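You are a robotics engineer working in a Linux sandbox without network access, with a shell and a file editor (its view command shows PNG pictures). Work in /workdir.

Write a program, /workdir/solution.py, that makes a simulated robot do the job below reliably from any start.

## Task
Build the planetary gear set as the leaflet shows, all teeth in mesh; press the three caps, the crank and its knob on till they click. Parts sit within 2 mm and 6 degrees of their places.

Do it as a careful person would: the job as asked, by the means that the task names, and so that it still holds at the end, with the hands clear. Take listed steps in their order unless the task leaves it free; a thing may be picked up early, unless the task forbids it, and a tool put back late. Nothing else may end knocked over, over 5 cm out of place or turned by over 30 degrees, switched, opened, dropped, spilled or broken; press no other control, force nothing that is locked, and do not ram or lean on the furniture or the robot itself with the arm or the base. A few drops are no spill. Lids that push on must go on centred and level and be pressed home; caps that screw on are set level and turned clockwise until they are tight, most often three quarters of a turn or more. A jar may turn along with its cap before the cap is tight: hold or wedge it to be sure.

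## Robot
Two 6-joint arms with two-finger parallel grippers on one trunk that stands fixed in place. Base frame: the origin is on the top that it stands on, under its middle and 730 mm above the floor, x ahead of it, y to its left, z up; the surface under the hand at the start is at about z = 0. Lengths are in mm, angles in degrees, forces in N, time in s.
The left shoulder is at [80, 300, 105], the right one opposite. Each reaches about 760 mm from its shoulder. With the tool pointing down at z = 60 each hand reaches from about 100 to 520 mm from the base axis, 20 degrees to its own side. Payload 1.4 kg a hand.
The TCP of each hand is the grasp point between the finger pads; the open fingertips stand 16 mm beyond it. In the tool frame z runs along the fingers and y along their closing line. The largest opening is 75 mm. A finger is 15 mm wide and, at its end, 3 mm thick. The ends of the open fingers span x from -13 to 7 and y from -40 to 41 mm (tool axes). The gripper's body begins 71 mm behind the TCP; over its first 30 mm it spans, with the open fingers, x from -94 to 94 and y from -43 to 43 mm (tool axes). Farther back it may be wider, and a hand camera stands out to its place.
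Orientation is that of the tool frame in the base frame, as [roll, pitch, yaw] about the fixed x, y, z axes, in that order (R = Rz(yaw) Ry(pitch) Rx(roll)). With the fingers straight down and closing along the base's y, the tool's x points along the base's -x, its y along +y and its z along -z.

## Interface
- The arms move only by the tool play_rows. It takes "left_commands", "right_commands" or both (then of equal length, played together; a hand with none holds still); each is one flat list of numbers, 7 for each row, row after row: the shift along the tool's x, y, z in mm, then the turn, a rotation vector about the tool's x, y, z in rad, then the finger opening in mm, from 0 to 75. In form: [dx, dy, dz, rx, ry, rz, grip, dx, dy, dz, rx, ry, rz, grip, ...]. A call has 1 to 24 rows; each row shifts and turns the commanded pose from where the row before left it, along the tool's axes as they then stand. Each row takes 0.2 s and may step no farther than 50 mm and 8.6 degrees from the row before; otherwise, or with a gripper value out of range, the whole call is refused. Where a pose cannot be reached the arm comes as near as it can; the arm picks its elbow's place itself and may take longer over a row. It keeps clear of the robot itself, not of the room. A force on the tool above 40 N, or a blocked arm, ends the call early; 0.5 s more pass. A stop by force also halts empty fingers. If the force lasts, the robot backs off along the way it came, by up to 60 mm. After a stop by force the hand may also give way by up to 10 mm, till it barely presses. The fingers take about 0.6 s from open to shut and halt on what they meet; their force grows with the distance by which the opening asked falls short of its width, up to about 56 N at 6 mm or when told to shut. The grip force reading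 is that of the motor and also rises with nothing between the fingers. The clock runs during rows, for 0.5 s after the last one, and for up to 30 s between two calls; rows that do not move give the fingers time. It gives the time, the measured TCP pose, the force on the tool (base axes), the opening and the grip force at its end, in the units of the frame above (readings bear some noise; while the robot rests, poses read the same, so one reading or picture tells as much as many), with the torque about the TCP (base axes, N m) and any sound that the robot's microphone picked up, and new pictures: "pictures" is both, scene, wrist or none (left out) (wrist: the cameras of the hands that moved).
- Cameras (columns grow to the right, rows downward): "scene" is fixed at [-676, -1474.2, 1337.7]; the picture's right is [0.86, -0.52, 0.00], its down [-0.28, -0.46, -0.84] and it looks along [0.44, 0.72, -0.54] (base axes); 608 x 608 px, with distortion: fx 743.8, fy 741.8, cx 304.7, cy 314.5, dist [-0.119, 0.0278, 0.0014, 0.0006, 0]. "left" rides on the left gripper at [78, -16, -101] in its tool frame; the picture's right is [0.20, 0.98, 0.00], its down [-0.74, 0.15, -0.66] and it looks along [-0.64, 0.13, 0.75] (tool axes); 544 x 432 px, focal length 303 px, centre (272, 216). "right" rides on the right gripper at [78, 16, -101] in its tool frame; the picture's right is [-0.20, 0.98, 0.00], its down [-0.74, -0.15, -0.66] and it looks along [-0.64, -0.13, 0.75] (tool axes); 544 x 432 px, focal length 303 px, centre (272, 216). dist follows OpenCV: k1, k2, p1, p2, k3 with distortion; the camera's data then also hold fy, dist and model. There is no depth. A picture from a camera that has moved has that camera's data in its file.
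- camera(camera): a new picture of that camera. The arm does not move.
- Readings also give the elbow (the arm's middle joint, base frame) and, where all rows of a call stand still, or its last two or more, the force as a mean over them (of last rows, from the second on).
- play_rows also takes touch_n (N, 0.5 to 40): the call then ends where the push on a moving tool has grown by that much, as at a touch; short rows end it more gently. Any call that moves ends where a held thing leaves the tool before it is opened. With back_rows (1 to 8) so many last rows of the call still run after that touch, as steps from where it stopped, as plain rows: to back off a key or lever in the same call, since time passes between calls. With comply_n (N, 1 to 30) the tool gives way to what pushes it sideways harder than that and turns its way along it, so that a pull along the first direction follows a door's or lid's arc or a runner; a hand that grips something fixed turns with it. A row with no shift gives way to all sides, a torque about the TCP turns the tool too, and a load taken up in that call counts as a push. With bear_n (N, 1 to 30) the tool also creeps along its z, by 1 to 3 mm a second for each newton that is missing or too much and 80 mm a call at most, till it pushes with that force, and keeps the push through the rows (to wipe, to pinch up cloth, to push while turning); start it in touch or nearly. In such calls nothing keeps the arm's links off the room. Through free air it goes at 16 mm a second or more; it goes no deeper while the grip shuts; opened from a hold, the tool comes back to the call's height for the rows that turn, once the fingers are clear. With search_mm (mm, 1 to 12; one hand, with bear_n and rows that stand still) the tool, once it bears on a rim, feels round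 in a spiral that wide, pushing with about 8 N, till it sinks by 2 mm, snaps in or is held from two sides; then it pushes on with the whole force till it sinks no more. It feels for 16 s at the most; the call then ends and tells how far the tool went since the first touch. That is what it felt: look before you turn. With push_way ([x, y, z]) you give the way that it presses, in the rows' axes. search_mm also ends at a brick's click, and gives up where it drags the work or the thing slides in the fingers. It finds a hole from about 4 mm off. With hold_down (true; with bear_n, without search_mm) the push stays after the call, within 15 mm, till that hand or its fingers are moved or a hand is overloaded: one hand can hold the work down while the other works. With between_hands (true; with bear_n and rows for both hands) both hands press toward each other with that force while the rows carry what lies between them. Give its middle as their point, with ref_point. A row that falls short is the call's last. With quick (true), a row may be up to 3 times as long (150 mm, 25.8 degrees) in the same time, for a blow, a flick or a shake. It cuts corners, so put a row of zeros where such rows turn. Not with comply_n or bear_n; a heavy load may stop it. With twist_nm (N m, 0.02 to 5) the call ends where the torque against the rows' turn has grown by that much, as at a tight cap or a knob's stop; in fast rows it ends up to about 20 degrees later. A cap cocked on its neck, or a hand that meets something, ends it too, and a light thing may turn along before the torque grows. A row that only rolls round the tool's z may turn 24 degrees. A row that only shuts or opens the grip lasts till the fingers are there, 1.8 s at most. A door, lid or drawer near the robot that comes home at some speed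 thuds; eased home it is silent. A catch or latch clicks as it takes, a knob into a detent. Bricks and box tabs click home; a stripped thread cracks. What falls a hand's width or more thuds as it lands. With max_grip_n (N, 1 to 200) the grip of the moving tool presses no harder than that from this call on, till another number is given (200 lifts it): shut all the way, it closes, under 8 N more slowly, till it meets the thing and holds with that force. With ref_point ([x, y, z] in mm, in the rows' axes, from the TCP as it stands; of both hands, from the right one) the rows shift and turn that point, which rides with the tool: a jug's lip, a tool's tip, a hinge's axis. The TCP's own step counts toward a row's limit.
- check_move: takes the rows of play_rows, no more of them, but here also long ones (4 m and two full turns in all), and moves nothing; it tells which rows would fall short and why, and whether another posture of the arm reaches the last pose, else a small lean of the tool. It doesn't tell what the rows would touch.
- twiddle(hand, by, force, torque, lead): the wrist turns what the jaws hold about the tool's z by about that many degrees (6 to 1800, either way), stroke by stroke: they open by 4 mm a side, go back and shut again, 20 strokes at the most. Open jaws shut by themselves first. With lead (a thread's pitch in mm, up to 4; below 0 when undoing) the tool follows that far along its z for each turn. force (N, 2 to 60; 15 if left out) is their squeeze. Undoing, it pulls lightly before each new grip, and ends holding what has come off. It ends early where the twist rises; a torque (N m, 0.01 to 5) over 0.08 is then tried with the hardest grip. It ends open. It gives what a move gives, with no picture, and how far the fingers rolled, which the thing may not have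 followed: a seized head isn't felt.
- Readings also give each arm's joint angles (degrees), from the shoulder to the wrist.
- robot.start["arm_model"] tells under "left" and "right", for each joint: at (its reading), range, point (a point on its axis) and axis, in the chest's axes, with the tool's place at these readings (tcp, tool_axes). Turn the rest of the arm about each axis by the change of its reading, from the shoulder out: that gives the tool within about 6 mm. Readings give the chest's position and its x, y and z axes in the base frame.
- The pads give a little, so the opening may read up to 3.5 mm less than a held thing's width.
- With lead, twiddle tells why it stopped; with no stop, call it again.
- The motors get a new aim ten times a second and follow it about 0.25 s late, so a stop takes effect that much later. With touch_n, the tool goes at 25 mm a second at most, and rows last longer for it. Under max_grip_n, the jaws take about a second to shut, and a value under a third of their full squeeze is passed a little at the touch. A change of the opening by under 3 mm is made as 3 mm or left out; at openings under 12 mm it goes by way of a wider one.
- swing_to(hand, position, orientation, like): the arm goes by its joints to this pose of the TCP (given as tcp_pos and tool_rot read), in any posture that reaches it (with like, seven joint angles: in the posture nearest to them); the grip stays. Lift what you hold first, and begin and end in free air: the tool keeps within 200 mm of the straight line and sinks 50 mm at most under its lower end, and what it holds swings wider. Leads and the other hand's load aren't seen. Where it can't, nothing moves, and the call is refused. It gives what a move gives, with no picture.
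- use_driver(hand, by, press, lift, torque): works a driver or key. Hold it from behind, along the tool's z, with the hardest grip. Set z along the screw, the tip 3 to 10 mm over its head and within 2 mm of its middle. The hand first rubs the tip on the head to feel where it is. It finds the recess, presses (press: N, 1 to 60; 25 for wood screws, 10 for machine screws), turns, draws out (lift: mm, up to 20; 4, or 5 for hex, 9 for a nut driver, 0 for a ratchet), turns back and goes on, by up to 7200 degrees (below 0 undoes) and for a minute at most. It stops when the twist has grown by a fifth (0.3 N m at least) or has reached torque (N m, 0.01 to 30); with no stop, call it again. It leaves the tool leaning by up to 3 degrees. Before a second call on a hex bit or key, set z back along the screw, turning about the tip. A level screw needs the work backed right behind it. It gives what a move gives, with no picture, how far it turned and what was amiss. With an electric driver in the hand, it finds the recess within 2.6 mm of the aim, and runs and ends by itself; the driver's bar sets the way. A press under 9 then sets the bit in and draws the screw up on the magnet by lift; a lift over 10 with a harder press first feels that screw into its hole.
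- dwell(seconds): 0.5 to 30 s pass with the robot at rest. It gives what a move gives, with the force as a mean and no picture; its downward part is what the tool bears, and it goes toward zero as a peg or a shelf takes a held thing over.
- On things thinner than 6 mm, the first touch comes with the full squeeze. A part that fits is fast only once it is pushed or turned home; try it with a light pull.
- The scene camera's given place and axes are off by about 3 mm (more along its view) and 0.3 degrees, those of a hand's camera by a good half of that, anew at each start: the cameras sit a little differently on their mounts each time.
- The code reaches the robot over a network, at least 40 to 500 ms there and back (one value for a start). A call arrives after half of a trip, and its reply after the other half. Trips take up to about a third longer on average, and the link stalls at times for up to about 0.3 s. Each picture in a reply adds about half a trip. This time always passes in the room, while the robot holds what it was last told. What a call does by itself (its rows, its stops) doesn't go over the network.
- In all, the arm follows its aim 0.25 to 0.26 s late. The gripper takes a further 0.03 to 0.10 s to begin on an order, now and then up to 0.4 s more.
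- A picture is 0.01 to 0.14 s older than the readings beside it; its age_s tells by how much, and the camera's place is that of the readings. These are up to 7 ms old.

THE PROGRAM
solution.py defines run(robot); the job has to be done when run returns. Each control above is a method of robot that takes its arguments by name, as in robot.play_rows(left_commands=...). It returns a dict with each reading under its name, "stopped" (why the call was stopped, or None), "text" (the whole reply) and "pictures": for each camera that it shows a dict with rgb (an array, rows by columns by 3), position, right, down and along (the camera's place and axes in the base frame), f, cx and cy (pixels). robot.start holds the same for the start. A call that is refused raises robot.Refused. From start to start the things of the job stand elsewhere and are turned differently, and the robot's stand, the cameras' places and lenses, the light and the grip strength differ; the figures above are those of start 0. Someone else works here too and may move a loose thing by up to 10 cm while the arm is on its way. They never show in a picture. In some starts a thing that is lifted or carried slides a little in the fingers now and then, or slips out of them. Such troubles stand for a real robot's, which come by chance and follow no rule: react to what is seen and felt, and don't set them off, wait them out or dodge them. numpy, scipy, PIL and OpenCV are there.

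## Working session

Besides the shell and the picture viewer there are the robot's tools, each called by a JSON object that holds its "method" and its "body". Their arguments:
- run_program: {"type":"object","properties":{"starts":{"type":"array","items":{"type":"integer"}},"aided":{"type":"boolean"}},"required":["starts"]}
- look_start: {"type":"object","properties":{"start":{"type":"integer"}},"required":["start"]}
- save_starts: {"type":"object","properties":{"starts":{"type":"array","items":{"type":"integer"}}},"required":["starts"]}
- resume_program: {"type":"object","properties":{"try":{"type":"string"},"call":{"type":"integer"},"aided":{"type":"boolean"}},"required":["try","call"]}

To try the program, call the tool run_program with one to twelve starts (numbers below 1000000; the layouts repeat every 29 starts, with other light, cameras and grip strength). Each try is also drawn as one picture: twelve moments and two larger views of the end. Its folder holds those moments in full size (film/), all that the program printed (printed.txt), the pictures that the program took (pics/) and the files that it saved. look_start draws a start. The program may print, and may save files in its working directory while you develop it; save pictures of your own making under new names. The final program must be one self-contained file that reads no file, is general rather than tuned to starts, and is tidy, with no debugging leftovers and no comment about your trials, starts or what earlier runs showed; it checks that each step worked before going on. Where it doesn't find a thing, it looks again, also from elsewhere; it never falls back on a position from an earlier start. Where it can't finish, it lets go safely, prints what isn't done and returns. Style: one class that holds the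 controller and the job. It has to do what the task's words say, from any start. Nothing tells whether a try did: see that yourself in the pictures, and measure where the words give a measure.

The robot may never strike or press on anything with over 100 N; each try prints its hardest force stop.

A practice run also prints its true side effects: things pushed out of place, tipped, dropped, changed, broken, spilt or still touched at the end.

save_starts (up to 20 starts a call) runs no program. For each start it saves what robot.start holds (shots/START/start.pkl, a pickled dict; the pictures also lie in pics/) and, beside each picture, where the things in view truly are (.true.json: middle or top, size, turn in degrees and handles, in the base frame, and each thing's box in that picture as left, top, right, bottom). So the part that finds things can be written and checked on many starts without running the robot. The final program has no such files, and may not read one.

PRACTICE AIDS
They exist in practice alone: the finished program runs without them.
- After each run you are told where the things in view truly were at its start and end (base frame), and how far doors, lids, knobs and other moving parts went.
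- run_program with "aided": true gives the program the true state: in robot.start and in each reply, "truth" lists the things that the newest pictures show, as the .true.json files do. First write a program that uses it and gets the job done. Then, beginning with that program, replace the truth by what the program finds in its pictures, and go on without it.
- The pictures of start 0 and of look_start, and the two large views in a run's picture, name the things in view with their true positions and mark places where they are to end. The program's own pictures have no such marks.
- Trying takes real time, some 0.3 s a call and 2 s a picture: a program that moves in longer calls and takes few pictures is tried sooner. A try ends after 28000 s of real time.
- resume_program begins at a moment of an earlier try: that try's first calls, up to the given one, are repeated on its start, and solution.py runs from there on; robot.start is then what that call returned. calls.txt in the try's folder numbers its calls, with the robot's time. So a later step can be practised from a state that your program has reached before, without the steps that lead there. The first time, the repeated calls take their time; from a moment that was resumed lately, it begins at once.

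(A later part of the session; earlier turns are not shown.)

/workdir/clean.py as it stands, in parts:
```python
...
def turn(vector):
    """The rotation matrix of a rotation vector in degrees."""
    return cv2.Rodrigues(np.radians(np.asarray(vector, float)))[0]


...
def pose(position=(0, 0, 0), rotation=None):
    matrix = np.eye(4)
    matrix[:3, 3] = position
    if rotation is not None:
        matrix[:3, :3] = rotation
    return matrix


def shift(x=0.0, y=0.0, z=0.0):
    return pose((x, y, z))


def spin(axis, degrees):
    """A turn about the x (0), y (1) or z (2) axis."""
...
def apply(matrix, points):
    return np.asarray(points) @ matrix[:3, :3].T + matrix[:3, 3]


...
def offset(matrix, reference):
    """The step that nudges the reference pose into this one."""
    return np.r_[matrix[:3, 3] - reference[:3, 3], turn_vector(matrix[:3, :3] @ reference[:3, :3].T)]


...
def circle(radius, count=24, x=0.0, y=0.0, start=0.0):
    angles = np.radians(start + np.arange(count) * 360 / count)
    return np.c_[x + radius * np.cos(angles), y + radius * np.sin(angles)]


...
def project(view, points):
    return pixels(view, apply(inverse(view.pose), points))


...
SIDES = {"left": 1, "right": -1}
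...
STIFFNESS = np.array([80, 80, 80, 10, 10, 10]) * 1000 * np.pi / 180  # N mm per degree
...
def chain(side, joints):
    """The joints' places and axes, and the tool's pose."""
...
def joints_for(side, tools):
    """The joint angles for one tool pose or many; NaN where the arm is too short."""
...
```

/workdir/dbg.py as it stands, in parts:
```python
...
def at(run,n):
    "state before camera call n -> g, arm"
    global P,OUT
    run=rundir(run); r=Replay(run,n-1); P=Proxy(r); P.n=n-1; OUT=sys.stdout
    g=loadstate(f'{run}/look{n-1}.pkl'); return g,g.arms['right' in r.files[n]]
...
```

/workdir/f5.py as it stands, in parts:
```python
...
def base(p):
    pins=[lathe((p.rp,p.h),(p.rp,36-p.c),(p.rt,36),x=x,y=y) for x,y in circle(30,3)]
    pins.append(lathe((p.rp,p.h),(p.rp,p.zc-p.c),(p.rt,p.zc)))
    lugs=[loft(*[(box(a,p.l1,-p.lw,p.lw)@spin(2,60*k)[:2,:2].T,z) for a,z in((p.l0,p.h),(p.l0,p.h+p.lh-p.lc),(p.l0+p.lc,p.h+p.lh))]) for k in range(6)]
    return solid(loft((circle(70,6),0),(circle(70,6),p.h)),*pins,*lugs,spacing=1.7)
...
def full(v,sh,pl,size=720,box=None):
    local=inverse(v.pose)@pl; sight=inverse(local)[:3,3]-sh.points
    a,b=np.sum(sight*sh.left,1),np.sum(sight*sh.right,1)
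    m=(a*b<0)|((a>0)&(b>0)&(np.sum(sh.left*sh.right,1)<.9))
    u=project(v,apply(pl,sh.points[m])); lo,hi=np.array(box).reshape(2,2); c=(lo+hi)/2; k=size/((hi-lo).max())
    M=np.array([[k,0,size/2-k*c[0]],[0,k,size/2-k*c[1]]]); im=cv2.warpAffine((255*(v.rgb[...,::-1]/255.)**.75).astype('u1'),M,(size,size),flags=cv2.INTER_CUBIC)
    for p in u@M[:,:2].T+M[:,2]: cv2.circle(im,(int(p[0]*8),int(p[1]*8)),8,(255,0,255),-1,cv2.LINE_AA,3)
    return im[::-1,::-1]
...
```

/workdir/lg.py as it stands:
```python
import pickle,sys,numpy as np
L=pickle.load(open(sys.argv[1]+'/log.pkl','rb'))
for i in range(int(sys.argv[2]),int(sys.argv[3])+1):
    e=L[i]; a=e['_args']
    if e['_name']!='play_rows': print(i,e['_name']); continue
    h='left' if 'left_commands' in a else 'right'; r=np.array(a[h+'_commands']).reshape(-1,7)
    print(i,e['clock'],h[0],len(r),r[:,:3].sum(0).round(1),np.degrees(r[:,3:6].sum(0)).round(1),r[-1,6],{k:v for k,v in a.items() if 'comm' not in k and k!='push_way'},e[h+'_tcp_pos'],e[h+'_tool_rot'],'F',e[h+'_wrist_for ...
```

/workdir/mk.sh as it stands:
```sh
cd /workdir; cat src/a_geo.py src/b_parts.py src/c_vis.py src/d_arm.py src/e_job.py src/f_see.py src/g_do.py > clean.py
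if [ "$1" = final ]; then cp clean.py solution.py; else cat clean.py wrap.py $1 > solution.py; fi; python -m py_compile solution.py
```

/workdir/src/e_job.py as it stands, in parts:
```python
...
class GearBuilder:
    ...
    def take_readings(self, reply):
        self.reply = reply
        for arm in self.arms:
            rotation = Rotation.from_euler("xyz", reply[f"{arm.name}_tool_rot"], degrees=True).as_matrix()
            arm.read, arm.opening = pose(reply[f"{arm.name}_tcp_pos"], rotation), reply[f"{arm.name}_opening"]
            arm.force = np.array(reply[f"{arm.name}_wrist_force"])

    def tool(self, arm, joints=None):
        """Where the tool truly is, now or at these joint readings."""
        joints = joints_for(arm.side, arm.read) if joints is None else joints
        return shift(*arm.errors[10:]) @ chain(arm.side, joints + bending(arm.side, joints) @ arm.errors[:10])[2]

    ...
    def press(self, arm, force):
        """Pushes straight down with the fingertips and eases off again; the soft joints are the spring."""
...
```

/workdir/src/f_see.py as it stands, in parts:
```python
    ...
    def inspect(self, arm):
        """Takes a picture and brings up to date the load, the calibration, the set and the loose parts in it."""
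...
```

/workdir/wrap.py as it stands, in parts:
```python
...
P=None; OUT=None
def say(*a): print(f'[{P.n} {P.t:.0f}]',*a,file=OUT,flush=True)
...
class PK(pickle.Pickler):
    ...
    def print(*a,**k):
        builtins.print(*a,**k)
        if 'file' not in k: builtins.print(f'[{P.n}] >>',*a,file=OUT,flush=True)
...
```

```bash
cd /workdir && cat > st1.py <<'E'
import pickle,sys,numpy as np
exec(open('clean.py').read())
np.set_printoptions(precision=2,suppress=True,linewidth=200,floatmode='fixed',sign=' ')
def rd(e,h): return pose(e[h+'_tcp_pos'],Rotation.from_euler('xyz',e[h+'_tool_rot'],degrees=True).as_matrix())
L=pickle.load(open(sys.argv[1]+'/log.pkl','rb'))
prev=None
for i,e in enumerate(L[:int(sys.argv[3])+1]):
    if e.get('_name','play_rows')!='play_rows': 
        if i>=int(sys.argv[2]): print(i,'camera')
        continue
    if i>=int(sys.argv[2]):
        a=e['_args'];h='left' if 'left_commands' in a else 'right'; r=np.array(a[h+'_commands']).reshape(-1,7)
        p0=rd(prev,h); p=p0
        for row in r: p=p@pose(row[:3],turn(np.degrees(row[3:6])))
        s=SIDES[h]; j0=joints_for(s,p0); j1=joints_for(s,rd(e,h)); jc=joints_for(s,p)
        print(i,h[0],len(r),'cmd',offset(p,p0)[:3],'got',offset(rd(e,h),p0)[:3],'dj',jc-j0,'got',j1-j0,'F',e[h+'_wrist_force'])
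    prev=e
E
python st1.py runs/017_start3 186 217; python st1.py runs/017_start6 50 82
```

```text
186 camera
187 r 1 cmd [ 0.73 -0.74  0.02] got [ 0.20 -0.20 -1.10] dj [-0.11 -0.60  1.16 -0.82  0.04  0.13] got [ 0.05 -0.23  0.70 -0.50  0.34  0.32] F [1.5, 2.3, 0.2]
188 r 2 cmd [-0.13  0.37 -9.09] got [-0.70  0.20 -9.30] dj [-0.03 -1.20  4.37 -3.43 -0.24 -0.16] got [ 0.02 -1.22  4.42 -3.34 -0.17  0.01] F [2.6, 2.4, 0.6]
189 r 1 cmd [ 0.46  0.16 -1.33] got [ 0.90  0.60 -0.50] dj [-0.03 -0.06  0.44 -0.47 -0.06 -0.13] got [-0.12 -0.07  0.29 -0.51 -0.44 -0.51] F [6.4, 7.1, 1.9]
190 camera
191 r 1 cmd [ 0.96 -1.06 -1.24] got [ 0.60  0.00  2.10] dj [-0.28  1.22 -2.10  1.58 -0.35  0.16] got [-0.10  1.06 -2.51  1.83 -0.07  0.32] F [-6.7, -5.3, -2.4]
192 r 1 cmd [ 0.36 -1.50 -4.00] got [ 0.40 -2.30 -3.90] dj [-0.23  0.61 -0.32  0.36 -0.29 -0.06] got [-0.26  0.42 -0.01  0.26 -0.20 -0.10] F [-6.1, -7.6, -2.3]
193 r 1 cmd [-0.03  0.60 -0.08] got [ 1.10  1.00  0.50] dj [ 0.02  0.14 -0.23  0.07 -0.07  0.03] got [ 0.00  0.34 -0.72  0.18  0.04 -0.01] F [-2.1, -2.9, -1.1]
194 r 1 cmd [-0.85 -0.15 -0.45] got [-0.60  0.20 -1.40] dj [ 0.02 -0.12  0.30 -0.06 -0.10  0.03] got [ 0.05  0.16 -0.01  0.05 -0.02  0.06] F [-0.3, 0.3, 0.8]
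195 r 1 cmd [-0.40 -0.30  0.60] got [-0.40 -1.20 -1.20] dj [-0.02 -0.24  0.32 -0.10 -0.08 -0.01] got [-0.04 -0.20  0.60 -0.19  0.04 -0.03] F [6.5, 7.7, 2.6]
196 r 1 cmd [-0.10  0.60  1.50] got [-1.60  1.80  2.60] dj [ 0.02 -0.09 -0.14  0.05 -0.11  0.01] got [ 0.19 -0.23 -0.13  0.10 -0.22  0.06] F [4.4, 4.9, 1.4]
197 r 1 cmd [ 1.10 -0.75 -0.45] got [ 2.20 -1.60 -0.20] dj [-0.12  0.08 -0.04 -0.03  0.06 -0.04] got [-0.33  0.11 -0.16  0.02 -0.14 -0.12] F [6.3, 7.1, 2.2]
198 r 1 cmd [-0.55  0.45 -0.30] got [-0.70  0.00 -1.50] dj [ 0.13 -0.01  0.08 -0.05  0.16  0.05] got [ 0.07  0.10  0.13 -0.01  0.08  0.09] F [0.7, 1.5, 0.5]
199 camera
200 r 1 cmd [ 0.24  0.33  0.60] got [ 0.00 -0.10  0.00] dj [ 0.02 -0.02 -0.09 -0.02  0.03 -0.09] got [-0.01 -0.03  0.06 -0.03 -0.00 -0.01] F [1.3, 1.5, 0.0]
201 r 1 cmd [ 0.21  0.32  0.84] got [ 0.00  0.60  0.30] dj [ 0.02  0.07 -0.32  0.16  0.02 -0.10] got [ 0.12 -0.09  0.11 -0.18  0.24  0.01] F [-0.5, -1.7, -1.3]
202 r 1 cmd [ 0.21 -0.13  0.61] got [-0.80  1.40  1.80] dj [-0.07  0.14 -0.40  0.29 -0.16 -0.11] got [ 0.01 -0.05 -0.28  0.12 -0.61 -0.38] F [-6.4, -6.9, -2.9]
203 r 1 cmd [ 0.81 -1.18 -0.74] got [ 0.80 -0.70 -0.10] dj [-0.07  0.18 -0.19  0.20  0.30  0.18] got [ 0.02 -0.02  0.06 -0.05  0.49  0.20] F [-5.4, -6.3, -3.4]
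204 r 1 cmd [ 0.21 -0.65 -0.66] got [ 1.20 -1.60 -0.70] dj [-0.09  0.19 -0.24  0.24 -0.07  0.02] got [-0.23  0.19 -0.23  0.23 -0.05 -0.01] F [-4.8, -3.2, -2.6]
205 r 1 cmd [-0.69  0.55 -0.14] got [-0.50 -0.40 -1.80] dj [ 0.08  0.05 -0.07  0.07 -0.03  0.03] got [-0.01 -0.04  0.46 -0.22 -0.04  0.01] F [-3.5, -3.9, -1.1]
206 r 1 cmd [-0.32  0.85  1.21] got [ 0.40  2.10  4.80] dj [ 0.09  0.08 -0.41  0.23 -0.00  0.03] got [ 0.13  0.20 -1.40  0.68  0.02 -0.01] F [5.1, 4.4, 2.4]
207 r 1 cmd [-0.82 -0.97 -3.18] got [-2.00 -2.30 -6.80] dj [-0.02 -0.10  0.85 -0.37 -0.02  0.04] got [-0.05 -0.15  1.69 -0.64 -0.10  0.02] F [2.5, 3.2, 1.4]
208 r 3 cmd [ 1.38  1.54 -5.93] got [ 2.00  1.90 -5.10] dj [ 0.03 -0.46  2.29 -2.36  0.09  0.02] got [ 0.02  0.15  0.95 -1.50  0.09 -0.01] F [0.6, 1.1, 1.2]
209 r 3 cmd [-0.52 -0.25 -6.00] got [-0.30 -0.20 -7.90] dj [ 0.02 -0.79  2.86 -2.20 -0.00  0.04] got [-0.01 -0.93  3.56 -2.84 -0.02  0.07] F [2.1, 3.0, 0.8]
210 r 3 cmd [-0.07  0.11 -5.99] got [-1.20  0.50 -5.50] dj [ 0.02 -0.04  1.42 -1.30  0.02 -0.04] got [ 0.17 -0.48  2.15 -1.75  0.11 -0.04] F [-6.6, -6.8, -2.4]
211 r 1 cmd [ 1.14 -0.38 -0.81] got [ 1.70 -1.50  2.60] dj [-0.15  0.44 -0.65  0.37 -0.08 -0.00] got [-0.28  0.07 -0.71  0.63 -0.09  0.02] F [-6.9, -7.3, -2.2]
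212 r 2 cmd [-0.56  1.12 -3.41] got [-0.30  1.20 -1.60] dj [ 0.13  0.37  0.06 -0.26  0.01 -0.02] got [ 0.12  0.05  0.28 -0.43  0.03  0.01] F [1.4, 1.0, 0.8]
213 r 1 cmd [-0.26 -0.08 -1.81] got [-0.10  0.10 -0.60] dj [ 0.01  0.32 -0.22  0.17 -0.02 -0.03] got [ 0.00  0.31 -0.47  0.35 -0.04  0.02] F [2.0, 1.4, 1.1]
214 r 1 cmd [-0.16 -0.18 -1.21] got [-0.40  0.40 -0.30] dj [ 0.01  0.01  0.25 -0.18  0.02 -0.05] got [ 0.06 -0.00  0.07 -0.07  0.02  0.06] F [1.8, 2.0, 3.4]
215 r 1 cmd [ 0.24 -0.58 -0.91] got [ 1.30 -1.00  0.10] dj [-0.06  0.01  0.18 -0.11 -0.00 -0.11] got [-0.17  0.44 -0.87  0.64 -0.00 -0.14] F [4.9, 5.6, 3.5]
216 r 1 cmd [-1.06  0.42 -1.01] got [-1.30  1.20 -0.60] dj [ 0.11 -0.43  1.05 -0.75 -0.00  0.03] got [ 0.20 -0.03  0.19 -0.16  0.03  0.09] F [-0.3, -1.0, 2.1]
217 r 2 cmd [ 0.00  0.00  9.28] got [ 0.10 -1.00  2.40] dj [ 0.00  0.36 -2.78  2.42  0.00  0.00] got [-0.11  0.32 -1.19  1.15 -0.10 -0.08] F [5.7, 6.7, 0.7]
50 l 1 cmd [-0.93 -0.39  0.06] got [-1.40 -1.20  0.20] dj [-0.03 -0.04 -0.01  0.16 -0.40 -0.52] got [ 0.09  0.13 -0.31  0.40 -0.40 -0.62] F [-0.7, 1.4, -0.2]
51 l 1 cmd [-1.05  0.17 -0.23] got [-0.60 -0.90  1.00] dj [ 0.05 -0.15  0.27 -0.04 -0.12 -0.18] got [ 0.14  0.02 -0.27  0.26  0.00 -0.26] F [1.5, -2.3, 0.4]
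52 l 1 cmd [-0.60  0.85 -0.98] got [-0.90  0.50 -1.70] dj [-0.05 -0.17  0.47 -0.23 -0.12  0.02] got [ 0.06 -0.01  0.41 -0.20 -0.00  0.05] F [3.8, -4.7, 1.7]
53 l 7 cmd [ -0.17   0.99 -32.83] got [  0.00   0.20 -31.00] dj [-0.13  0.54  6.61 -7.24 -0.16 -0.02] got [-0.21  0.52  6.17 -6.89 -0.50 -0.11] F [0.6, 0.0, 0.6]
54 l 1 cmd [-0.18  0.81 -3.83] got [-1.70  1.50 -5.20] dj [ 0.09  0.09  0.78 -0.76  0.33  0.08] got [ 0.22 -0.12  1.45 -1.13  0.40  0.11] F [-1.2, 0.7, 0.1]
55 l 1 cmd [ 1.14 -0.52  1.03] got [ 1.70 -0.10  0.50] dj [-0.10  0.16 -0.50  0.28 -0.05 -0.02] got [-0.18  0.36 -0.69  0.44 -0.00 -0.08] F [-4.8, 4.2, -0.8]
56 camera
57 l 1 cmd [ 0.99 -0.50  0.09] got [ 0.20 -0.30  0.00] dj [ 0.07  0.30 -0.45  0.17  0.34  0.30] got [ 0.00 -0.01  0.02 -0.11  0.00  0.01] F [-0.5, 0.6, 0.1]
58 l 1 cmd [ 0.31 -0.50  0.18] got [ 1.00 -0.40  0.30] dj [ 0.12  0.20 -0.32  0.14  0.29  0.33] got [ 0.04 -0.03  0.02 -0.31  0.30  0.46] F [-0.1, 1.0, -0.9]
59 l 1 cmd [-0.44 -0.20 -0.05] got [ 0.00 -0.30  0.30] dj [ 0.09  0.22 -0.34  0.37  0.07 -0.02] got [ 0.10  0.56 -0.94  0.89  0.19  0.08] F [-2.7, 4.2, -1.1]
60 l 1 cmd [-0.44  0.03 -0.27] got [ 0.10 -0.10  0.10] dj [ 0.01 -0.20  0.37 -0.29 -0.08 -0.08] got [-0.00 -0.07  0.09 -0.12  0.00  0.00] F [-0.2, 1.5, -0.4]
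61 l 1 cmd [-0.51  0.10 -0.35] got [-0.40 -0.90  0.00] dj [ 0.02 -0.14  0.30 -0.20 -0.08 -0.08] got [ 0.12 -0.00  0.00 -0.10  0.00  0.02] F [1.6, -2.3, 1.0]
62 l 1 cmd [-0.21  0.78 -0.35] got [ 0.10  0.90 -0.50] dj [-0.07 -0.14  0.30 -0.13 -0.08 -0.10] got [-0.08 -0.02  0.15 -0.03 -0.00  0.01] F [0.4, -0.4, -0.9]
63 l 1 cmd [-0.29  0.10  0.03] got [-0.20  0.50 -1.30] dj [-0.01 -0.13  0.19 -0.10 -0.08 -0.11] got [-0.02  0.03  0.25 -0.18 -0.00 -0.02] F [0.4, -0.3, -0.6]
64 l 1 cmd [-0.14 -0.27  1.00] got [-1.30  1.10 -1.30] dj [ 0.01 -0.15 -0.00  0.03 -0.08 -0.09] got [ 0.05 -0.18  0.60 -0.21  0.00 -0.26] F [-0.8, 1.7, -1.2]
65 camera
66 l 1 cmd [ 0.77 -2.09  3.06] got [ 2.40 -2.90  5.20] dj [ 0.06  0.11 -0.89  0.54 -0.06 -0.07] got [-0.18 -0.02 -1.23  0.55 -0.39 -0.05] F [3.2, -3.7, -1.3]
67 l 1 cmd [-2.33  0.68 -2.27] got [-3.30  1.60 -3.80] dj [ 0.31  0.01  0.54 -0.14  0.29 -0.01] got [ 0.35 -0.07  1.04 -0.36  0.29 -0.08] F [0.1, -0.6, -0.4]
68 l 1 cmd [ 0.73 -0.69  1.15] got [-0.10  0.00  0.10] dj [-0.02  0.06 -0.37  0.17  0.00  0.05] got [ 0.01  0.08 -0.16  0.17 -0.00  0.01] F [-0.4, -0.4, -0.6]
69 l 1 cmd [ 0.80 -0.69  1.07] got [ 2.60 -1.50  3.50] dj [-0.03  0.00 -0.25  0.04  0.00  0.05] got [-0.16 -0.06 -0.72  0.17  0.01  0.07] F [2.6, -4.3, 0.1]
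70 l 1 cmd [-1.53  0.58 -2.07] got [-3.00  1.20 -3.60] dj [ 0.12  0.06  0.38 -0.12 -0.00 -0.00] got [ 0.23  0.02  0.80 -0.21 -0.00 -0.30] F [-1.2, 1.6, -0.9]
71 l 1 cmd [ 1.10 -0.47  1.15] got [ 1.40 -0.70  2.50] dj [-0.08  0.03 -0.31  0.07 -0.00  0.22] got [-0.10  0.06 -0.67  0.41  0.00  0.11] F [0.3, 0.0, 1.7]
72 l 1 cmd [ 0.05  0.06 -0.73] got [ 0.30 -0.80 -1.10] dj [-0.01 -0.02  0.19 -0.24 -0.00  0.14] got [ 0.03 -0.02  0.28 -0.58  0.00  0.35] F [1.5, -1.5, -0.3]
73 l 1 cmd [-0.17  0.66  0.10] got [ 0.00  0.00 -0.10] dj [-0.03  0.00 -0.02  0.19 -0.00 -0.12] got [ 0.00  0.00  0.02 -0.02  0.00  0.00] F [1.0, -0.6, 0.0]
74 camera
75 l 1 cmd [ 0.56  1.11  0.21] got [-0.50  1.40 -0.80] dj [-0.15 -0.15  0.19 -0.04 -0.01 -0.19] got [-0.06 -0.09  0.34 -0.05 -0.00  0.03] F [1.2, -1.1, -0.1]
76 l 1 cmd [ 0.43  0.01  0.91] got [ 0.40  0.60  0.20] dj [-0.06 -0.16  0.04 -0.04 -0.04 -0.18] got [-0.09  0.07 -0.15  0.31  0.00 -0.60] F [-0.5, -0.1, -2.1]
77 l 1 cmd [ 0.13 -0.44  0.76] got [-0.20 -0.90  0.60] dj [ 0.00 -0.21  0.16 -0.28 -0.04  0.27] got [ 0.09 -0.23  0.23 -0.43 -0.00  0.51] F [1.5, -2.1, -0.1]
78 l 1 cmd [ 0.28  0.23  0.31] got [ 0.00  0.10 -0.10] dj [-0.07 -0.04 -0.01  0.04 -0.04 -0.12] got [-0.01 -0.03  0.07 -0.04  0.00 -0.11] F [0.7, -1.1, -0.5]
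79 l 1 cmd [ 0.28  0.16  0.39] got [ 0.20  0.40  0.00] dj [-0.06 -0.02 -0.07  0.07 -0.04 -0.04] got [-0.05 -0.03  0.05 -0.02 -0.00  0.05] F [1.0, -0.6, -0.3]
80 camera
81 l 1 cmd [ 1.00  0.34  0.19] got [ 0.70  0.50  0.50] dj [-0.17 -0.02 -0.02 -0.06 -0.08 -0.05] got [-0.12 -0.02 -0.09  0.11  0.00 -0.12] F [-0.5, -0.6, -2.1]
82 l 5 cmd [ 0.28 -0.61 35.23] got [ 0.00 -1.00 35.70] dj [-0.04 -0.87 -6.67  7.44 -0.14  0.06] got [-0.04 -1.09 -6.45  7.24 -0.30 -0.12] F [3.1, -5.1, -1.0]
```

```bash
cd /workdir && cat j1.py; cat > st2.py <<'E'
import pickle,sys,numpy as np
exec(open('clean.py').read())
np.set_printoptions(precision=2,suppress=True,linewidth=200,floatmode='fixed',sign=' ')
def rd(e,h): return pose(e[h+'_tcp_pos'],Rotation.from_euler('xyz',e[h+'_tool_rot'],degrees=True).as_matrix())
L=pickle.load(open(sys.argv[1]+'/log.pkl','rb'))
cmd={h:rd(L[0],h) for h in SIDES}
for i,e in enumerate(L[:int(sys.argv[3])+1]):
    if e.get('_name')!='play_rows': continue
    a=e['_args'];h='left' if 'left_commands' in a else 'right'; r=np.array(a[h+'_commands']).reshape(-1,7)
    p=cmd[h]; s=SIDES[h]; jb=joints_for(s,p)
    for row in r: p=p@pose(row[:3],turn(np.degrees(row[3:6])))
    if e['stopped']: p=rd(e,h)
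    cmd[h]=p
    if i>=int(sys.argv[2]):
        j=joints_for(s,rd(e,h)); jc=joints_for(s,p); pl,ax,t=chain(s,j)
        tau=np.cross(ax,t[:3,3]-pl)@np.array(e[h+'_wrist_force'])+ax@np.array(e[h+'_moment'])*1000
        print(i,h[0],len(r),'dcmd',jc-jb,'q-cmd',j-jc,'tau/k',tau/STIFFNESS,'diff',j-jc-tau/STIFFNESS)
E
python st2.py runs/017_start6 54 82;
```

```text
from off import *
def series(run):
    L=pickle.load(open(run+'/log.pkl','rb')); out={'left':[],'right':[]}
    rd=lambda e,h: pose(e[h+'_tcp_pos'],Rotation.from_euler('xyz',e[h+'_tool_rot'],degrees=True).as_matrix())
    cmd={h:rd(L[0],h) for h in out}
    for i,e in enumerate(L[1:],1):
        if e.get('_name')!='play_rows': continue
        a=e['_args']; h='left' if 'left_commands' in a else 'right'
        if 'bear_n' in a or e['stopped']: break
        path=[]
        for r in np.array(a[h+'_commands']).reshape(-1,7):
            cmd[h]=cmd[h]@pose(r[:3],turn(np.degrees(r[3:6]))); path.append(joints_for(SIDES[h],cmd[h]))
        if 'out of reach' in e['text']: print('reach',i)
        out[h].append(dict(i=i,c=path[-1],m=joints_for(SIDES[h],rd(e,h)),path=path,F=e[h+'_wrist_force'],touch='touch_n' in a,dp=rd(e,h)[:3,3]-cmd[h][:3,3]))
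    return out
if __name__=='__main__':
    S=series(sys.argv[1])[sys.argv[2]]
    for p,s in zip(S,S[1:]):
        if int(sys.argv[3])<=s['i']<=int(sys.argv[4]): print(s['i'],len(s['path']),'dc',s['c']-p['c'],'dm',s['m']-p['m'],'e',s['m']-s['c'],s['dp'].round(1))
54 l 1 dcmd [ 0.09  0.10  0.76 -0.76  0.33  0.08] q-cmd [ 0.10 -0.08 -0.14  0.43 -0.11  0.04] tau/k [ 0.15  0.10  0.30  2.22 -0.53  0.23] diff [-0.05 -0.17 -0.44 -1.79  0.42 -0.19]
55 l 1 dcmd [-0.10  0.16 -0.50  0.28 -0.05 -0.02] q-cmd [ 0.02  0.12 -0.33  0.60 -0.06 -0.02] tau/k [ 0.23  0.55  1.41  8.57 -1.51  1.63] diff [-0.21 -0.43 -1.74 -7.97  1.45 -1.64]
57 l 1 dcmd [ 0.07  0.29 -0.45  0.17  0.34  0.30] q-cmd [-0.04 -0.19  0.14  0.32 -0.39 -0.31] tau/k [-0.01  0.01  0.14  1.06  0.11  0.20] diff [-0.03 -0.20  0.00 -0.74 -0.50 -0.51]
58 l 1 dcmd [ 0.12  0.20 -0.32  0.14  0.29  0.32] q-cmd [-0.12 -0.42  0.49 -0.13 -0.39 -0.17] tau/k [-0.14  0.31  0.34  1.21  0.19 -0.07] diff [ 0.02 -0.73  0.15 -1.34 -0.58 -0.10]
59 l 1 dcmd [ 0.09  0.22 -0.34  0.37  0.07 -0.02] q-cmd [-0.11 -0.08 -0.12  0.38 -0.26 -0.08] tau/k [-0.25  0.57  1.20  6.83  0.27  1.36] diff [ 0.14 -0.65 -1.32 -6.45 -0.53 -1.44]
60 l 1 dcmd [ 0.01 -0.20  0.37 -0.29 -0.08 -0.08] q-cmd [-0.13  0.04 -0.39  0.55 -0.18  0.01] tau/k [-0.27  0.19  0.34  1.84  0.70  0.44] diff [ 0.15 -0.14 -0.73 -1.28 -0.89 -0.44]
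61 l 1 dcmd [ 0.02 -0.14  0.30 -0.20 -0.08 -0.08] q-cmd [-0.03  0.18 -0.69  0.66 -0.10  0.11] tau/k [ 0.09 -0.41 -0.72 -3.64  0.30 -0.58] diff [-0.11  0.59  0.02  4.30 -0.40  0.69]
62 l 1 dcmd [-0.07 -0.14  0.30 -0.13 -0.08 -0.10] q-cmd [-0.04  0.30 -0.84  0.75 -0.03  0.22] tau/k [ 0.01  0.24  0.06 -0.69 -0.24 -0.31] diff [-0.05  0.06 -0.90  1.44  0.22  0.53]
63 l 1 dcmd [-0.01 -0.12  0.19 -0.10 -0.08 -0.11] q-cmd [-0.05  0.46 -0.77  0.67  0.05  0.30] tau/k [-0.03  0.16  0.02 -0.60  0.00 -0.12] diff [-0.02  0.30 -0.79  1.27  0.05  0.42]
64 l 1 dcmd [ 0.01 -0.15  0.00  0.03 -0.08 -0.09] q-cmd [-0.00  0.42 -0.18  0.44  0.13  0.13] tau/k [-0.18  0.43  0.57  2.38  0.21  0.57] diff [ 0.17 -0.00 -0.75 -1.94 -0.08 -0.44]
66 l 1 dcmd [ 0.06  0.10 -0.88  0.54 -0.06 -0.07] q-cmd [-0.25  0.31 -0.52  0.45 -0.21  0.15] tau/k [ 0.01  0.18 -0.70 -6.35  0.25 -1.15] diff [-0.26  0.12  0.18  6.80 -0.46  1.30]
67 l 1 dcmd [ 0.31  0.02  0.54 -0.14  0.30 -0.01] q-cmd [-0.22  0.22 -0.03  0.23 -0.21  0.08] tau/k [ 0.12  0.09 -0.03 -0.69 -0.15 -0.30] diff [-0.34  0.12  0.00  0.92 -0.06  0.38]
68 l 1 dcmd [-0.02  0.06 -0.37  0.17 -0.00  0.05] q-cmd [-0.18  0.24  0.18  0.23 -0.21  0.03] tau/k [ 0.18  0.18  0.10 -0.03 -0.51 -0.07] diff [-0.36  0.06  0.08  0.26  0.30  0.10]
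69 l 1 dcmd [-0.03 -0.00 -0.25  0.04  0.00  0.05] q-cmd [-0.31  0.18 -0.29  0.37 -0.21  0.05] tau/k [ 0.26 -0.22 -0.97 -6.47 -0.31 -1.12] diff [-0.57  0.41  0.69  6.84  0.10  1.17]
70 l 1 dcmd [ 0.12  0.06  0.38 -0.12 -0.00 -0.00] q-cmd [-0.20  0.14  0.14  0.28 -0.21 -0.25] tau/k [-0.08  0.38  0.58  2.83 -0.22  0.79] diff [-0.12 -0.23 -0.44 -2.56  0.02 -1.04]
71 l 1 dcmd [-0.08  0.03 -0.31  0.06 -0.00  0.22] q-cmd [-0.21  0.17 -0.23  0.62 -0.20 -0.36] tau/k [-0.04 -0.49 -0.32 -0.10  0.53 -0.26] diff [-0.17  0.66  0.10  0.73 -0.73 -0.09]
72 l 1 dcmd [-0.01 -0.01  0.19 -0.24 -0.00  0.14] q-cmd [-0.17  0.17 -0.13  0.29 -0.20 -0.15] tau/k [-0.03  0.01 -0.34 -2.64  0.16 -0.58] diff [-0.14  0.16  0.21  2.93 -0.36  0.42]
73 l 1 dcmd [-0.03 -0.00 -0.02  0.19 -0.00 -0.12] q-cmd [-0.14  0.17 -0.09  0.08 -0.20 -0.03] tau/k [-0.11 -0.06 -0.22 -1.51  0.35 -0.27] diff [-0.03  0.23  0.13  1.58 -0.55  0.24]
75 l 1 dcmd [-0.15 -0.15  0.19 -0.04 -0.01 -0.19] q-cmd [-0.04  0.23  0.05  0.07 -0.19  0.19] tau/k [-0.06 -0.05 -0.30 -2.17  0.31 -0.34] diff [ 0.02  0.28  0.35  2.24 -0.51  0.54]
76 l 1 dcmd [-0.06 -0.16  0.04 -0.04 -0.04 -0.18] q-cmd [-0.07  0.46 -0.15  0.42 -0.15 -0.23] tau/k [ 0.11  0.65  0.45  0.55 -0.88  0.23] diff [-0.18 -0.19 -0.60 -0.13  0.73 -0.46]
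77 l 1 dcmd [ 0.00 -0.21  0.16 -0.28 -0.04  0.27] q-cmd [ 0.02  0.44 -0.08  0.27 -0.11  0.02] tau/k [ 0.07 -0.07 -0.48 -3.31 -0.15 -0.52] diff [-0.05  0.51  0.40  3.58  0.04  0.54]
78 l 1 dcmd [-0.07 -0.04 -0.01  0.04 -0.04 -0.12] q-cmd [ 0.08  0.45  0.00  0.19 -0.07  0.03] tau/k [ 0.06  0.11 -0.15 -1.55 -0.35 -0.32] diff [ 0.02  0.34  0.15  1.74  0.29  0.35]
79 l 1 dcmd [-0.06 -0.02 -0.07  0.07 -0.04 -0.04] q-cmd [ 0.08  0.44  0.13  0.10 -0.02  0.11] tau/k [-0.09  0.02 -0.18 -1.59  0.59 -0.39] diff [ 0.18  0.42  0.31  1.69 -0.61  0.50]
81 l 1 dcmd [-0.17 -0.02 -0.02 -0.06 -0.08 -0.05] q-cmd [ 0.13  0.44  0.06  0.27  0.06  0.05] tau/k [ 0.21  0.61  0.35 -0.15 -1.15  0.19] diff [-0.07 -0.17 -0.29  0.42  1.20 -0.14]
82 l 5 dcmd [-0.04 -0.91 -6.60  7.42 -0.15  0.05] q-cmd [ 0.14  0.26  0.22  0.09 -0.09 -0.13] tau/k [ 0.37  0.15 -0.88 -8.13 -0.73 -1.83] diff [-0.23  0.12  1.10  8.22  0.64  1.71]
```

```bash
cd /workdir && cat > st3.py <<'E'
import pickle,sys,glob,numpy as np
exec(open('clean.py').read())
def rd(e,h): return pose(e[h+'_tcp_pos'],Rotation.from_euler('xyz',e[h+'_tool_rot'],degrees=True).as_matrix())
def series(run):
    L=pickle.load(open(run+'/log.pkl','rb')); cmd={h:rd(L[0],h) for h in SIDES}; out=[]; last={}
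    for i,e in enumerate(L):
        if e.get('_name')!='play_rows': continue
        a=e['_args'];h='left' if 'left_commands' in a else 'right'; r=np.array(a[h+'_commands']).reshape(-1,7)
        p=cmd[h]; s=SIDES[h]; js=[joints_for(s,p)]
        for row in r: p=p@pose(row[:3],turn(np.degrees(row[3:6]))); js.append(joints_for(s,p))
        if e['stopped'] or 'out of reach' in e['text']: break
        cmd[h]=p; j=joints_for(s,rd(e,h))
        if h in last: out.append(Record(i=i,h=h,n=len(r),js=np.array(js),e0=last[h]-js[0],e=j-js[-1],z=e[h+'_tcp_pos'][2],F=e[h+'_wrist_force']))
        last[h]=j
    return out
if __name__=='__main__':
    S=sum([series(r) for r in glob.glob('runs/01[5-7]_start*') if glob.glob(r+'/log.pkl')],[]); print(len(S))
    W=330; im=np.full((W*3,W*5,3),255,'u1')
    for j in range(5):
        for row in range(3):
            cv2.line(im,(j*W+W//2,row*W),(j*W+W//2,row*W+W),(200,200,200)); cv2.line(im,(j*W,row*W+W//2),(j*W+W,row*W+W//2),(200,200,200)); cv2.rectangle(im,(j*W,row*W),(j*W+W,row*W+W),(0,0,0))
        for s in S:
            d=s.js[-1][j]-s.js[0][j]; dl=s.js[-1][j]-s.js[-2][j]
            def dot(row,x,y,c): cv2.circle(im,(int(j*W+W/2+np.clip(x,-1.5,1.5)*105),int(row*W+W/2-np.clip(y,-1.5,1.5)*105)),1,c,-1)
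            if s.n==1:
                c=(0,0,255) if abs(d)<0.1 else (0,160,0) if abs(d)<.3 else (255,0,0)
                dot(0,s.e0[j]-d,s.e[j],c); dot(1,d,s.e[j]-s.e0[j]+d,c)
            else: dot(2,np.sign(dl)*abs(dl)**.5,s.e[j],(255,0,0) if s.n>8 else (0,0,255))
    cv2.imwrite('v/a.png',im)
E
python st3.py
```

```text
612
```

View /workdir/v/a.png

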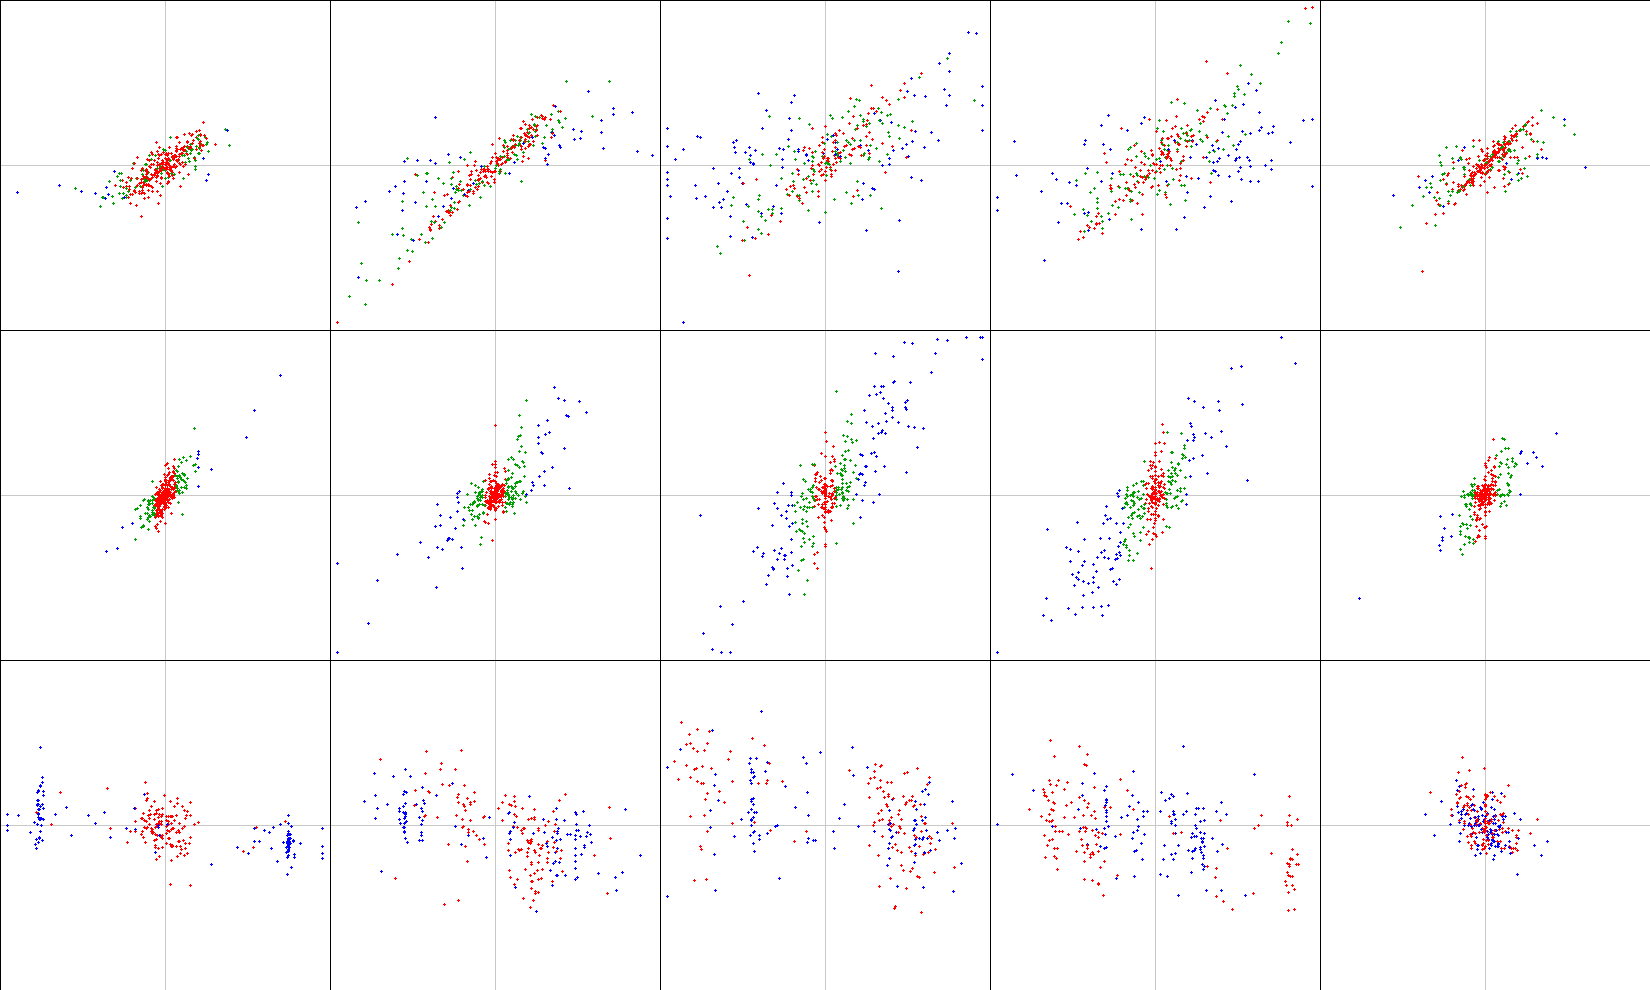

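```bash
cd /workdir && python pic.py 3 2.6 17.3 220: 244: 253: 271: 285: 314: && python lg.py runs/017_start3 260 269 | cut -c1-200
```

```text
260 335.3 l 1 [ 0.6  0.  -0.1] [ 0.1  0.1 -0. ] 0.0 {} [396.3, 73.5, 64.8] [-179.2, 2.4, 107.2] F [-0.9, 0.7, -0.7] 13.7 55.7  
261 336.6 l 3 [0. 0. 6.] [-0.  0.  0.] 0.0 {} [396.9, 73.0, 60.0] [-179.3, 2.5, 107.2] F [-0.2, -0.8, 0.1] 13.7 56.3  
262 337.8 l 3 [ 0.7 -0.4  6. ] [0.1 0.1 0. ] 0.0 {} [396.5, 72.9, 56.8] [-179.4, 2.7, 107.2] F [2.3, -1.9, 2.3] 13.7 55.6  
263 339.1 l 3 [ 0.7 -0.   6. ] [0.2 0.3 0. ] 0.0 {} [396.4, 72.9, 56.3] [-179.5, 2.8, 106.8] F [0.0, 0.4, 2.8] 13.7 56.4  
264 343.3 l 18 [-0.1 -0.   0. ] [-0.  0. -0.] 0.0 {} [397.7, 74.3, 56.4] [-179.9, 2.4, 106.5] F [0.1, -0.3, 2.7] 13.7 55.9  
265 344.6 l 3 [-0.3 -1.6  6. ] [ 0.7  0.  -0.7] 0.0 {} [397.4, 73.9, 56.0] [-179.8, 2.5, 107.1] F [0.5, 0.0, 5.7] 13.7 56.1  
266 348.9 l 18 [-0.2 -0.1  0. ] [-0.  0. -0.] 0.0 {} [397.1, 74.2, 55.8] [179.9, 2.7, 106.9] F [-1.5, 0.3, 4.5] 13.7 56.0  
267 350.1 l 3 [-0.4 -1.   6. ] [ 0.9  0.3 -0.3] 0.0 {} [397.4, 74.3, 55.4] [-179.8, 2.5, 107.3] F [-5.4, 3.8, 6.1] 13.7 55.9  
268 351.1 l 2 [ -0.9  -0.1 -20.6] [0. 0. 0.] 0.0 {} [394.9, 73.6, 59.0] [-178.2, 1.7, 107.3] F [-0.1, 0.0, 0.7] 13.7 56.3  
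269 352.6 l 4 [ -0.8  -0.9 -27.2] [ 0.  0. -0.] 0.0 {} [396.6, 73.0, 83.5] [-178.1, 1.5, 107.4] F [0.4, -0.4, -1.6] 13.7 56.4  
```

View /workdir/v/a.png

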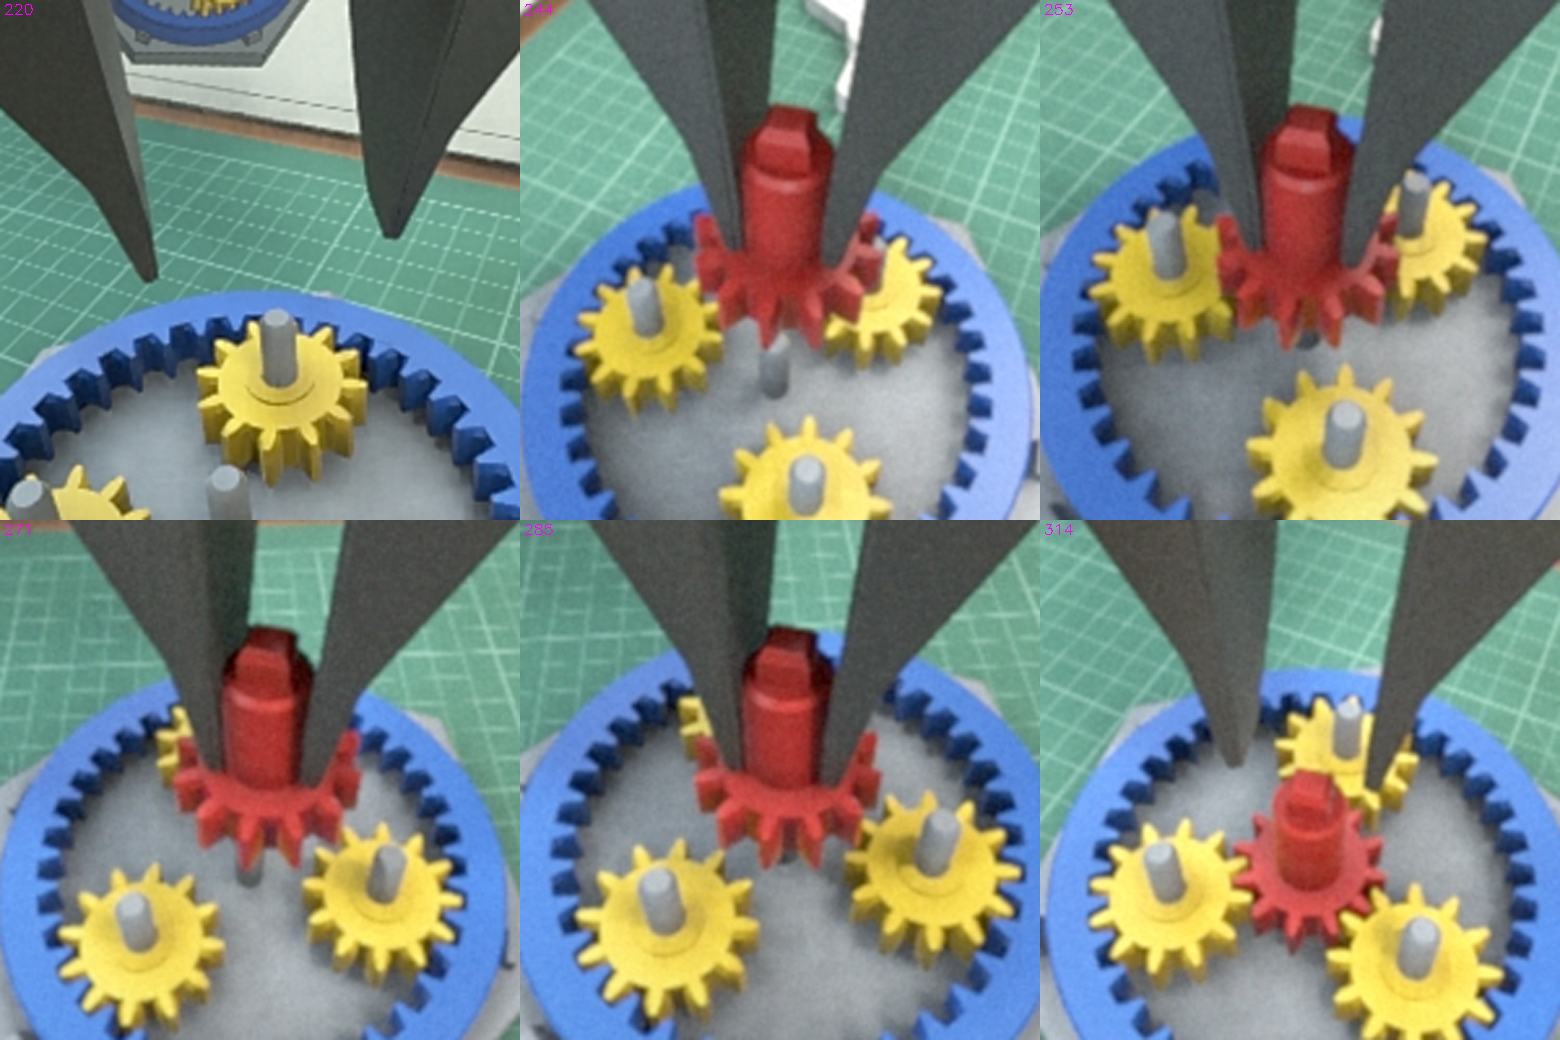

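```bash
cd /workdir && sed -n '/def sheet/,/def svviews/p' off.py | head -40; cat > t1.py <<'E'
from dbg import *
ims=[]
for run,n in (('17.3',46),('17.3',63),('17.3',81),('17.3',111),('17.3',244),('17.5',84),('17.6',106),('17.7',76)):
    g,arm=at(run,n); OUT=open('/dev/null','w')
    import dbg; dbg.OUT=OUT
    v=g.inspect(arm)
    im=np.clip(v.image,0,255).astype('u1')[...,::-1]
    c=project(v,apply(g.base.pose,[0,0,18])); x0,y0=int(c[0])-25,int(c[1])-25
    if x0<0 or y0<0: continue
    cr=cv2.resize(im[y0:y0+50,x0:x0+50],None,fx=8,fy=8,interpolation=cv2.INTER_CUBIC)
    for z,r,col in ((8,3.5,(0,0,255)),(24,2.1,(0,255,0)),(30,2.1,(255,0,0))):
        for p in project(v,apply(g.base.pose,np.c_[circle(r,16),np.full(16,z)])):
            cv2.circle(cr,(int((p[0]-x0+.5)*8),int((p[1]-y0+.5)*8)),1,col,-1)
    ims.append(cr[::-1,::-1])
while len(ims)%4: ims.append(ims[0]*0)
cv2.imwrite('v/a.png',np.vstack([np.hstack(ims[i:i+4]) for i in range(0,len(ims),4)]))
E
python t1.py
```

```text
def sheet(ims,cols=4,name='/workdir/v/a.png'):
    ims=list(ims)
    while len(ims)%cols: ims.append(ims[0]*0)
    cv2.imwrite(name,np.vstack([np.hstack(ims[i:i+cols]) for i in range(0,len(ims),cols)]))
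def overlay(v,items,size=420,box=None,gam=.75,text=''):
    S=[outline(v,sh,pl,hid) for sh,pl,hid in items]; u=np.vstack([s[1] for s in S])
    lo,hi=(u.min(0),u.max(0)) if box is None else np.array(box).reshape(2,2); c=(lo+hi)/2; k=size/((hi-lo).max()+16)
    M=np.array([[k,0,size/2-k*c[0]],[0,k,size/2-k*c[1]]]); im=cv2.warpAffine((255*(v.image.clip(0,255)[...,::-1]/255.)**gam).astype('u1'),M,(size,size),flags=cv2.INTER_CUBIC)
    for p in u@M[:,:2].T+M[:,2]: cv2.circle(im,(int(p[0]*8),int(p[1]*8)),7,(255,0,255),-1,cv2.LINE_AA,3)
    im=im[::-1,::-1].copy(); cv2.putText(im,text,(3,14),0,.45,(0,255,255),1); return im
NAMES={'gear base':BASE,'ring gear':RING,'planet gear':PLANET,'sun gear':SUN,'planet carrier':CARRIER,'pin cap':CAP,'crank arm':CRANK,'crank knob':KNOB}
def svviews(run):
```

View /workdir/v/a.png

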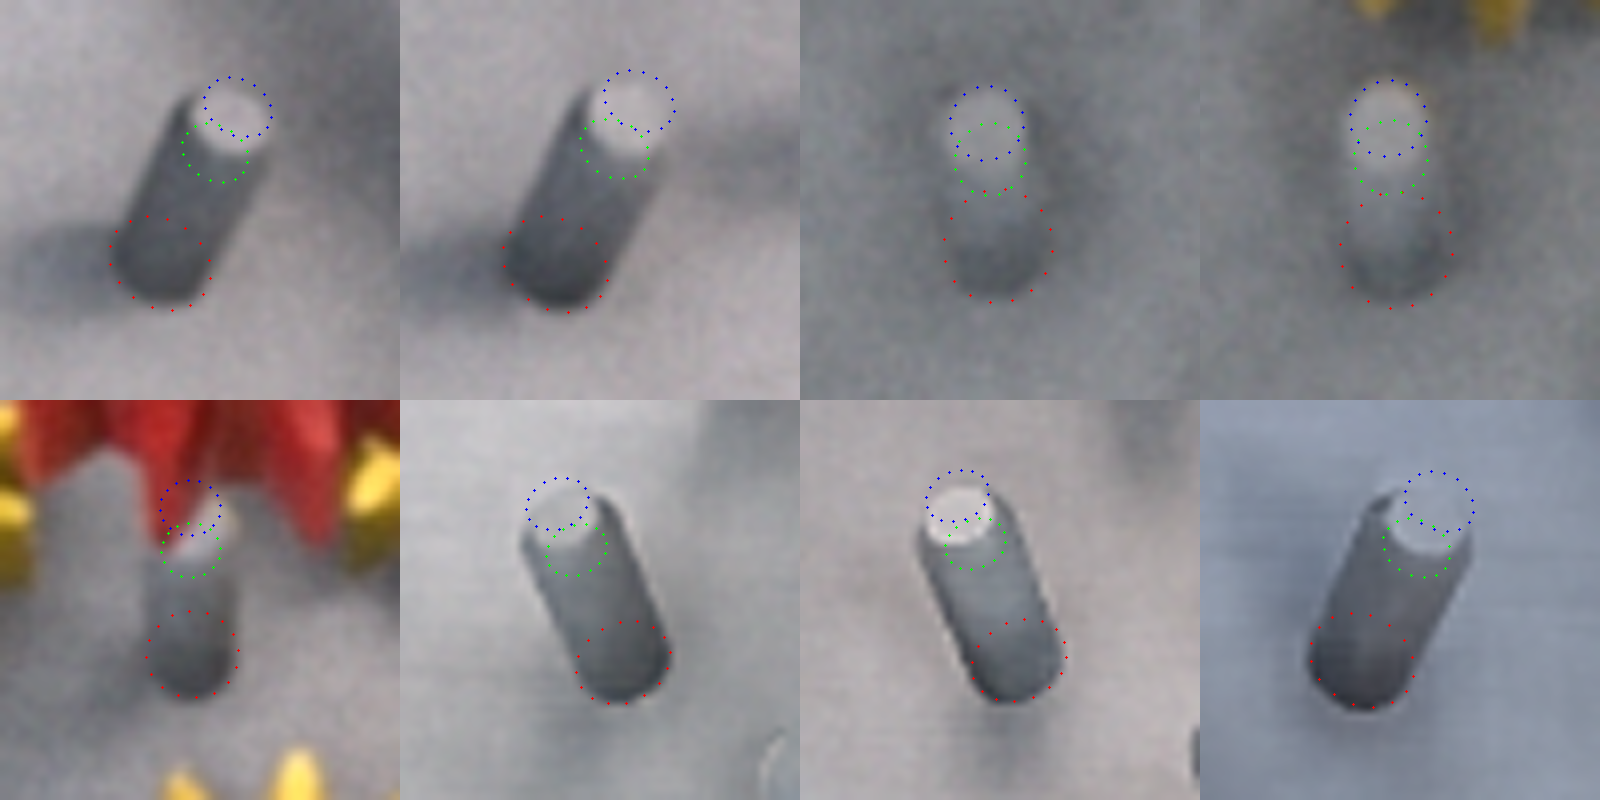

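```bash
cd /workdir && cat > x1.py <<'E'
RESUME='/workdir/runs/017_start3/look252.pkl'
def main(g):
    g.take_readings(P.start); arm=g.arms[0]
    seat=shift(z=8)@spin(2,-85.5)
    def rep(t):
        g.inspect(arm); say(t,offset(g.tool(arm)@arm.in_hand,g.base.pose@seat),arm.force)
    rep('stuck')
    for f in (3,6,10):
        g.press(arm,f); rep(f)
E
sh mk.sh x1.py
```

```text
(no output)
```

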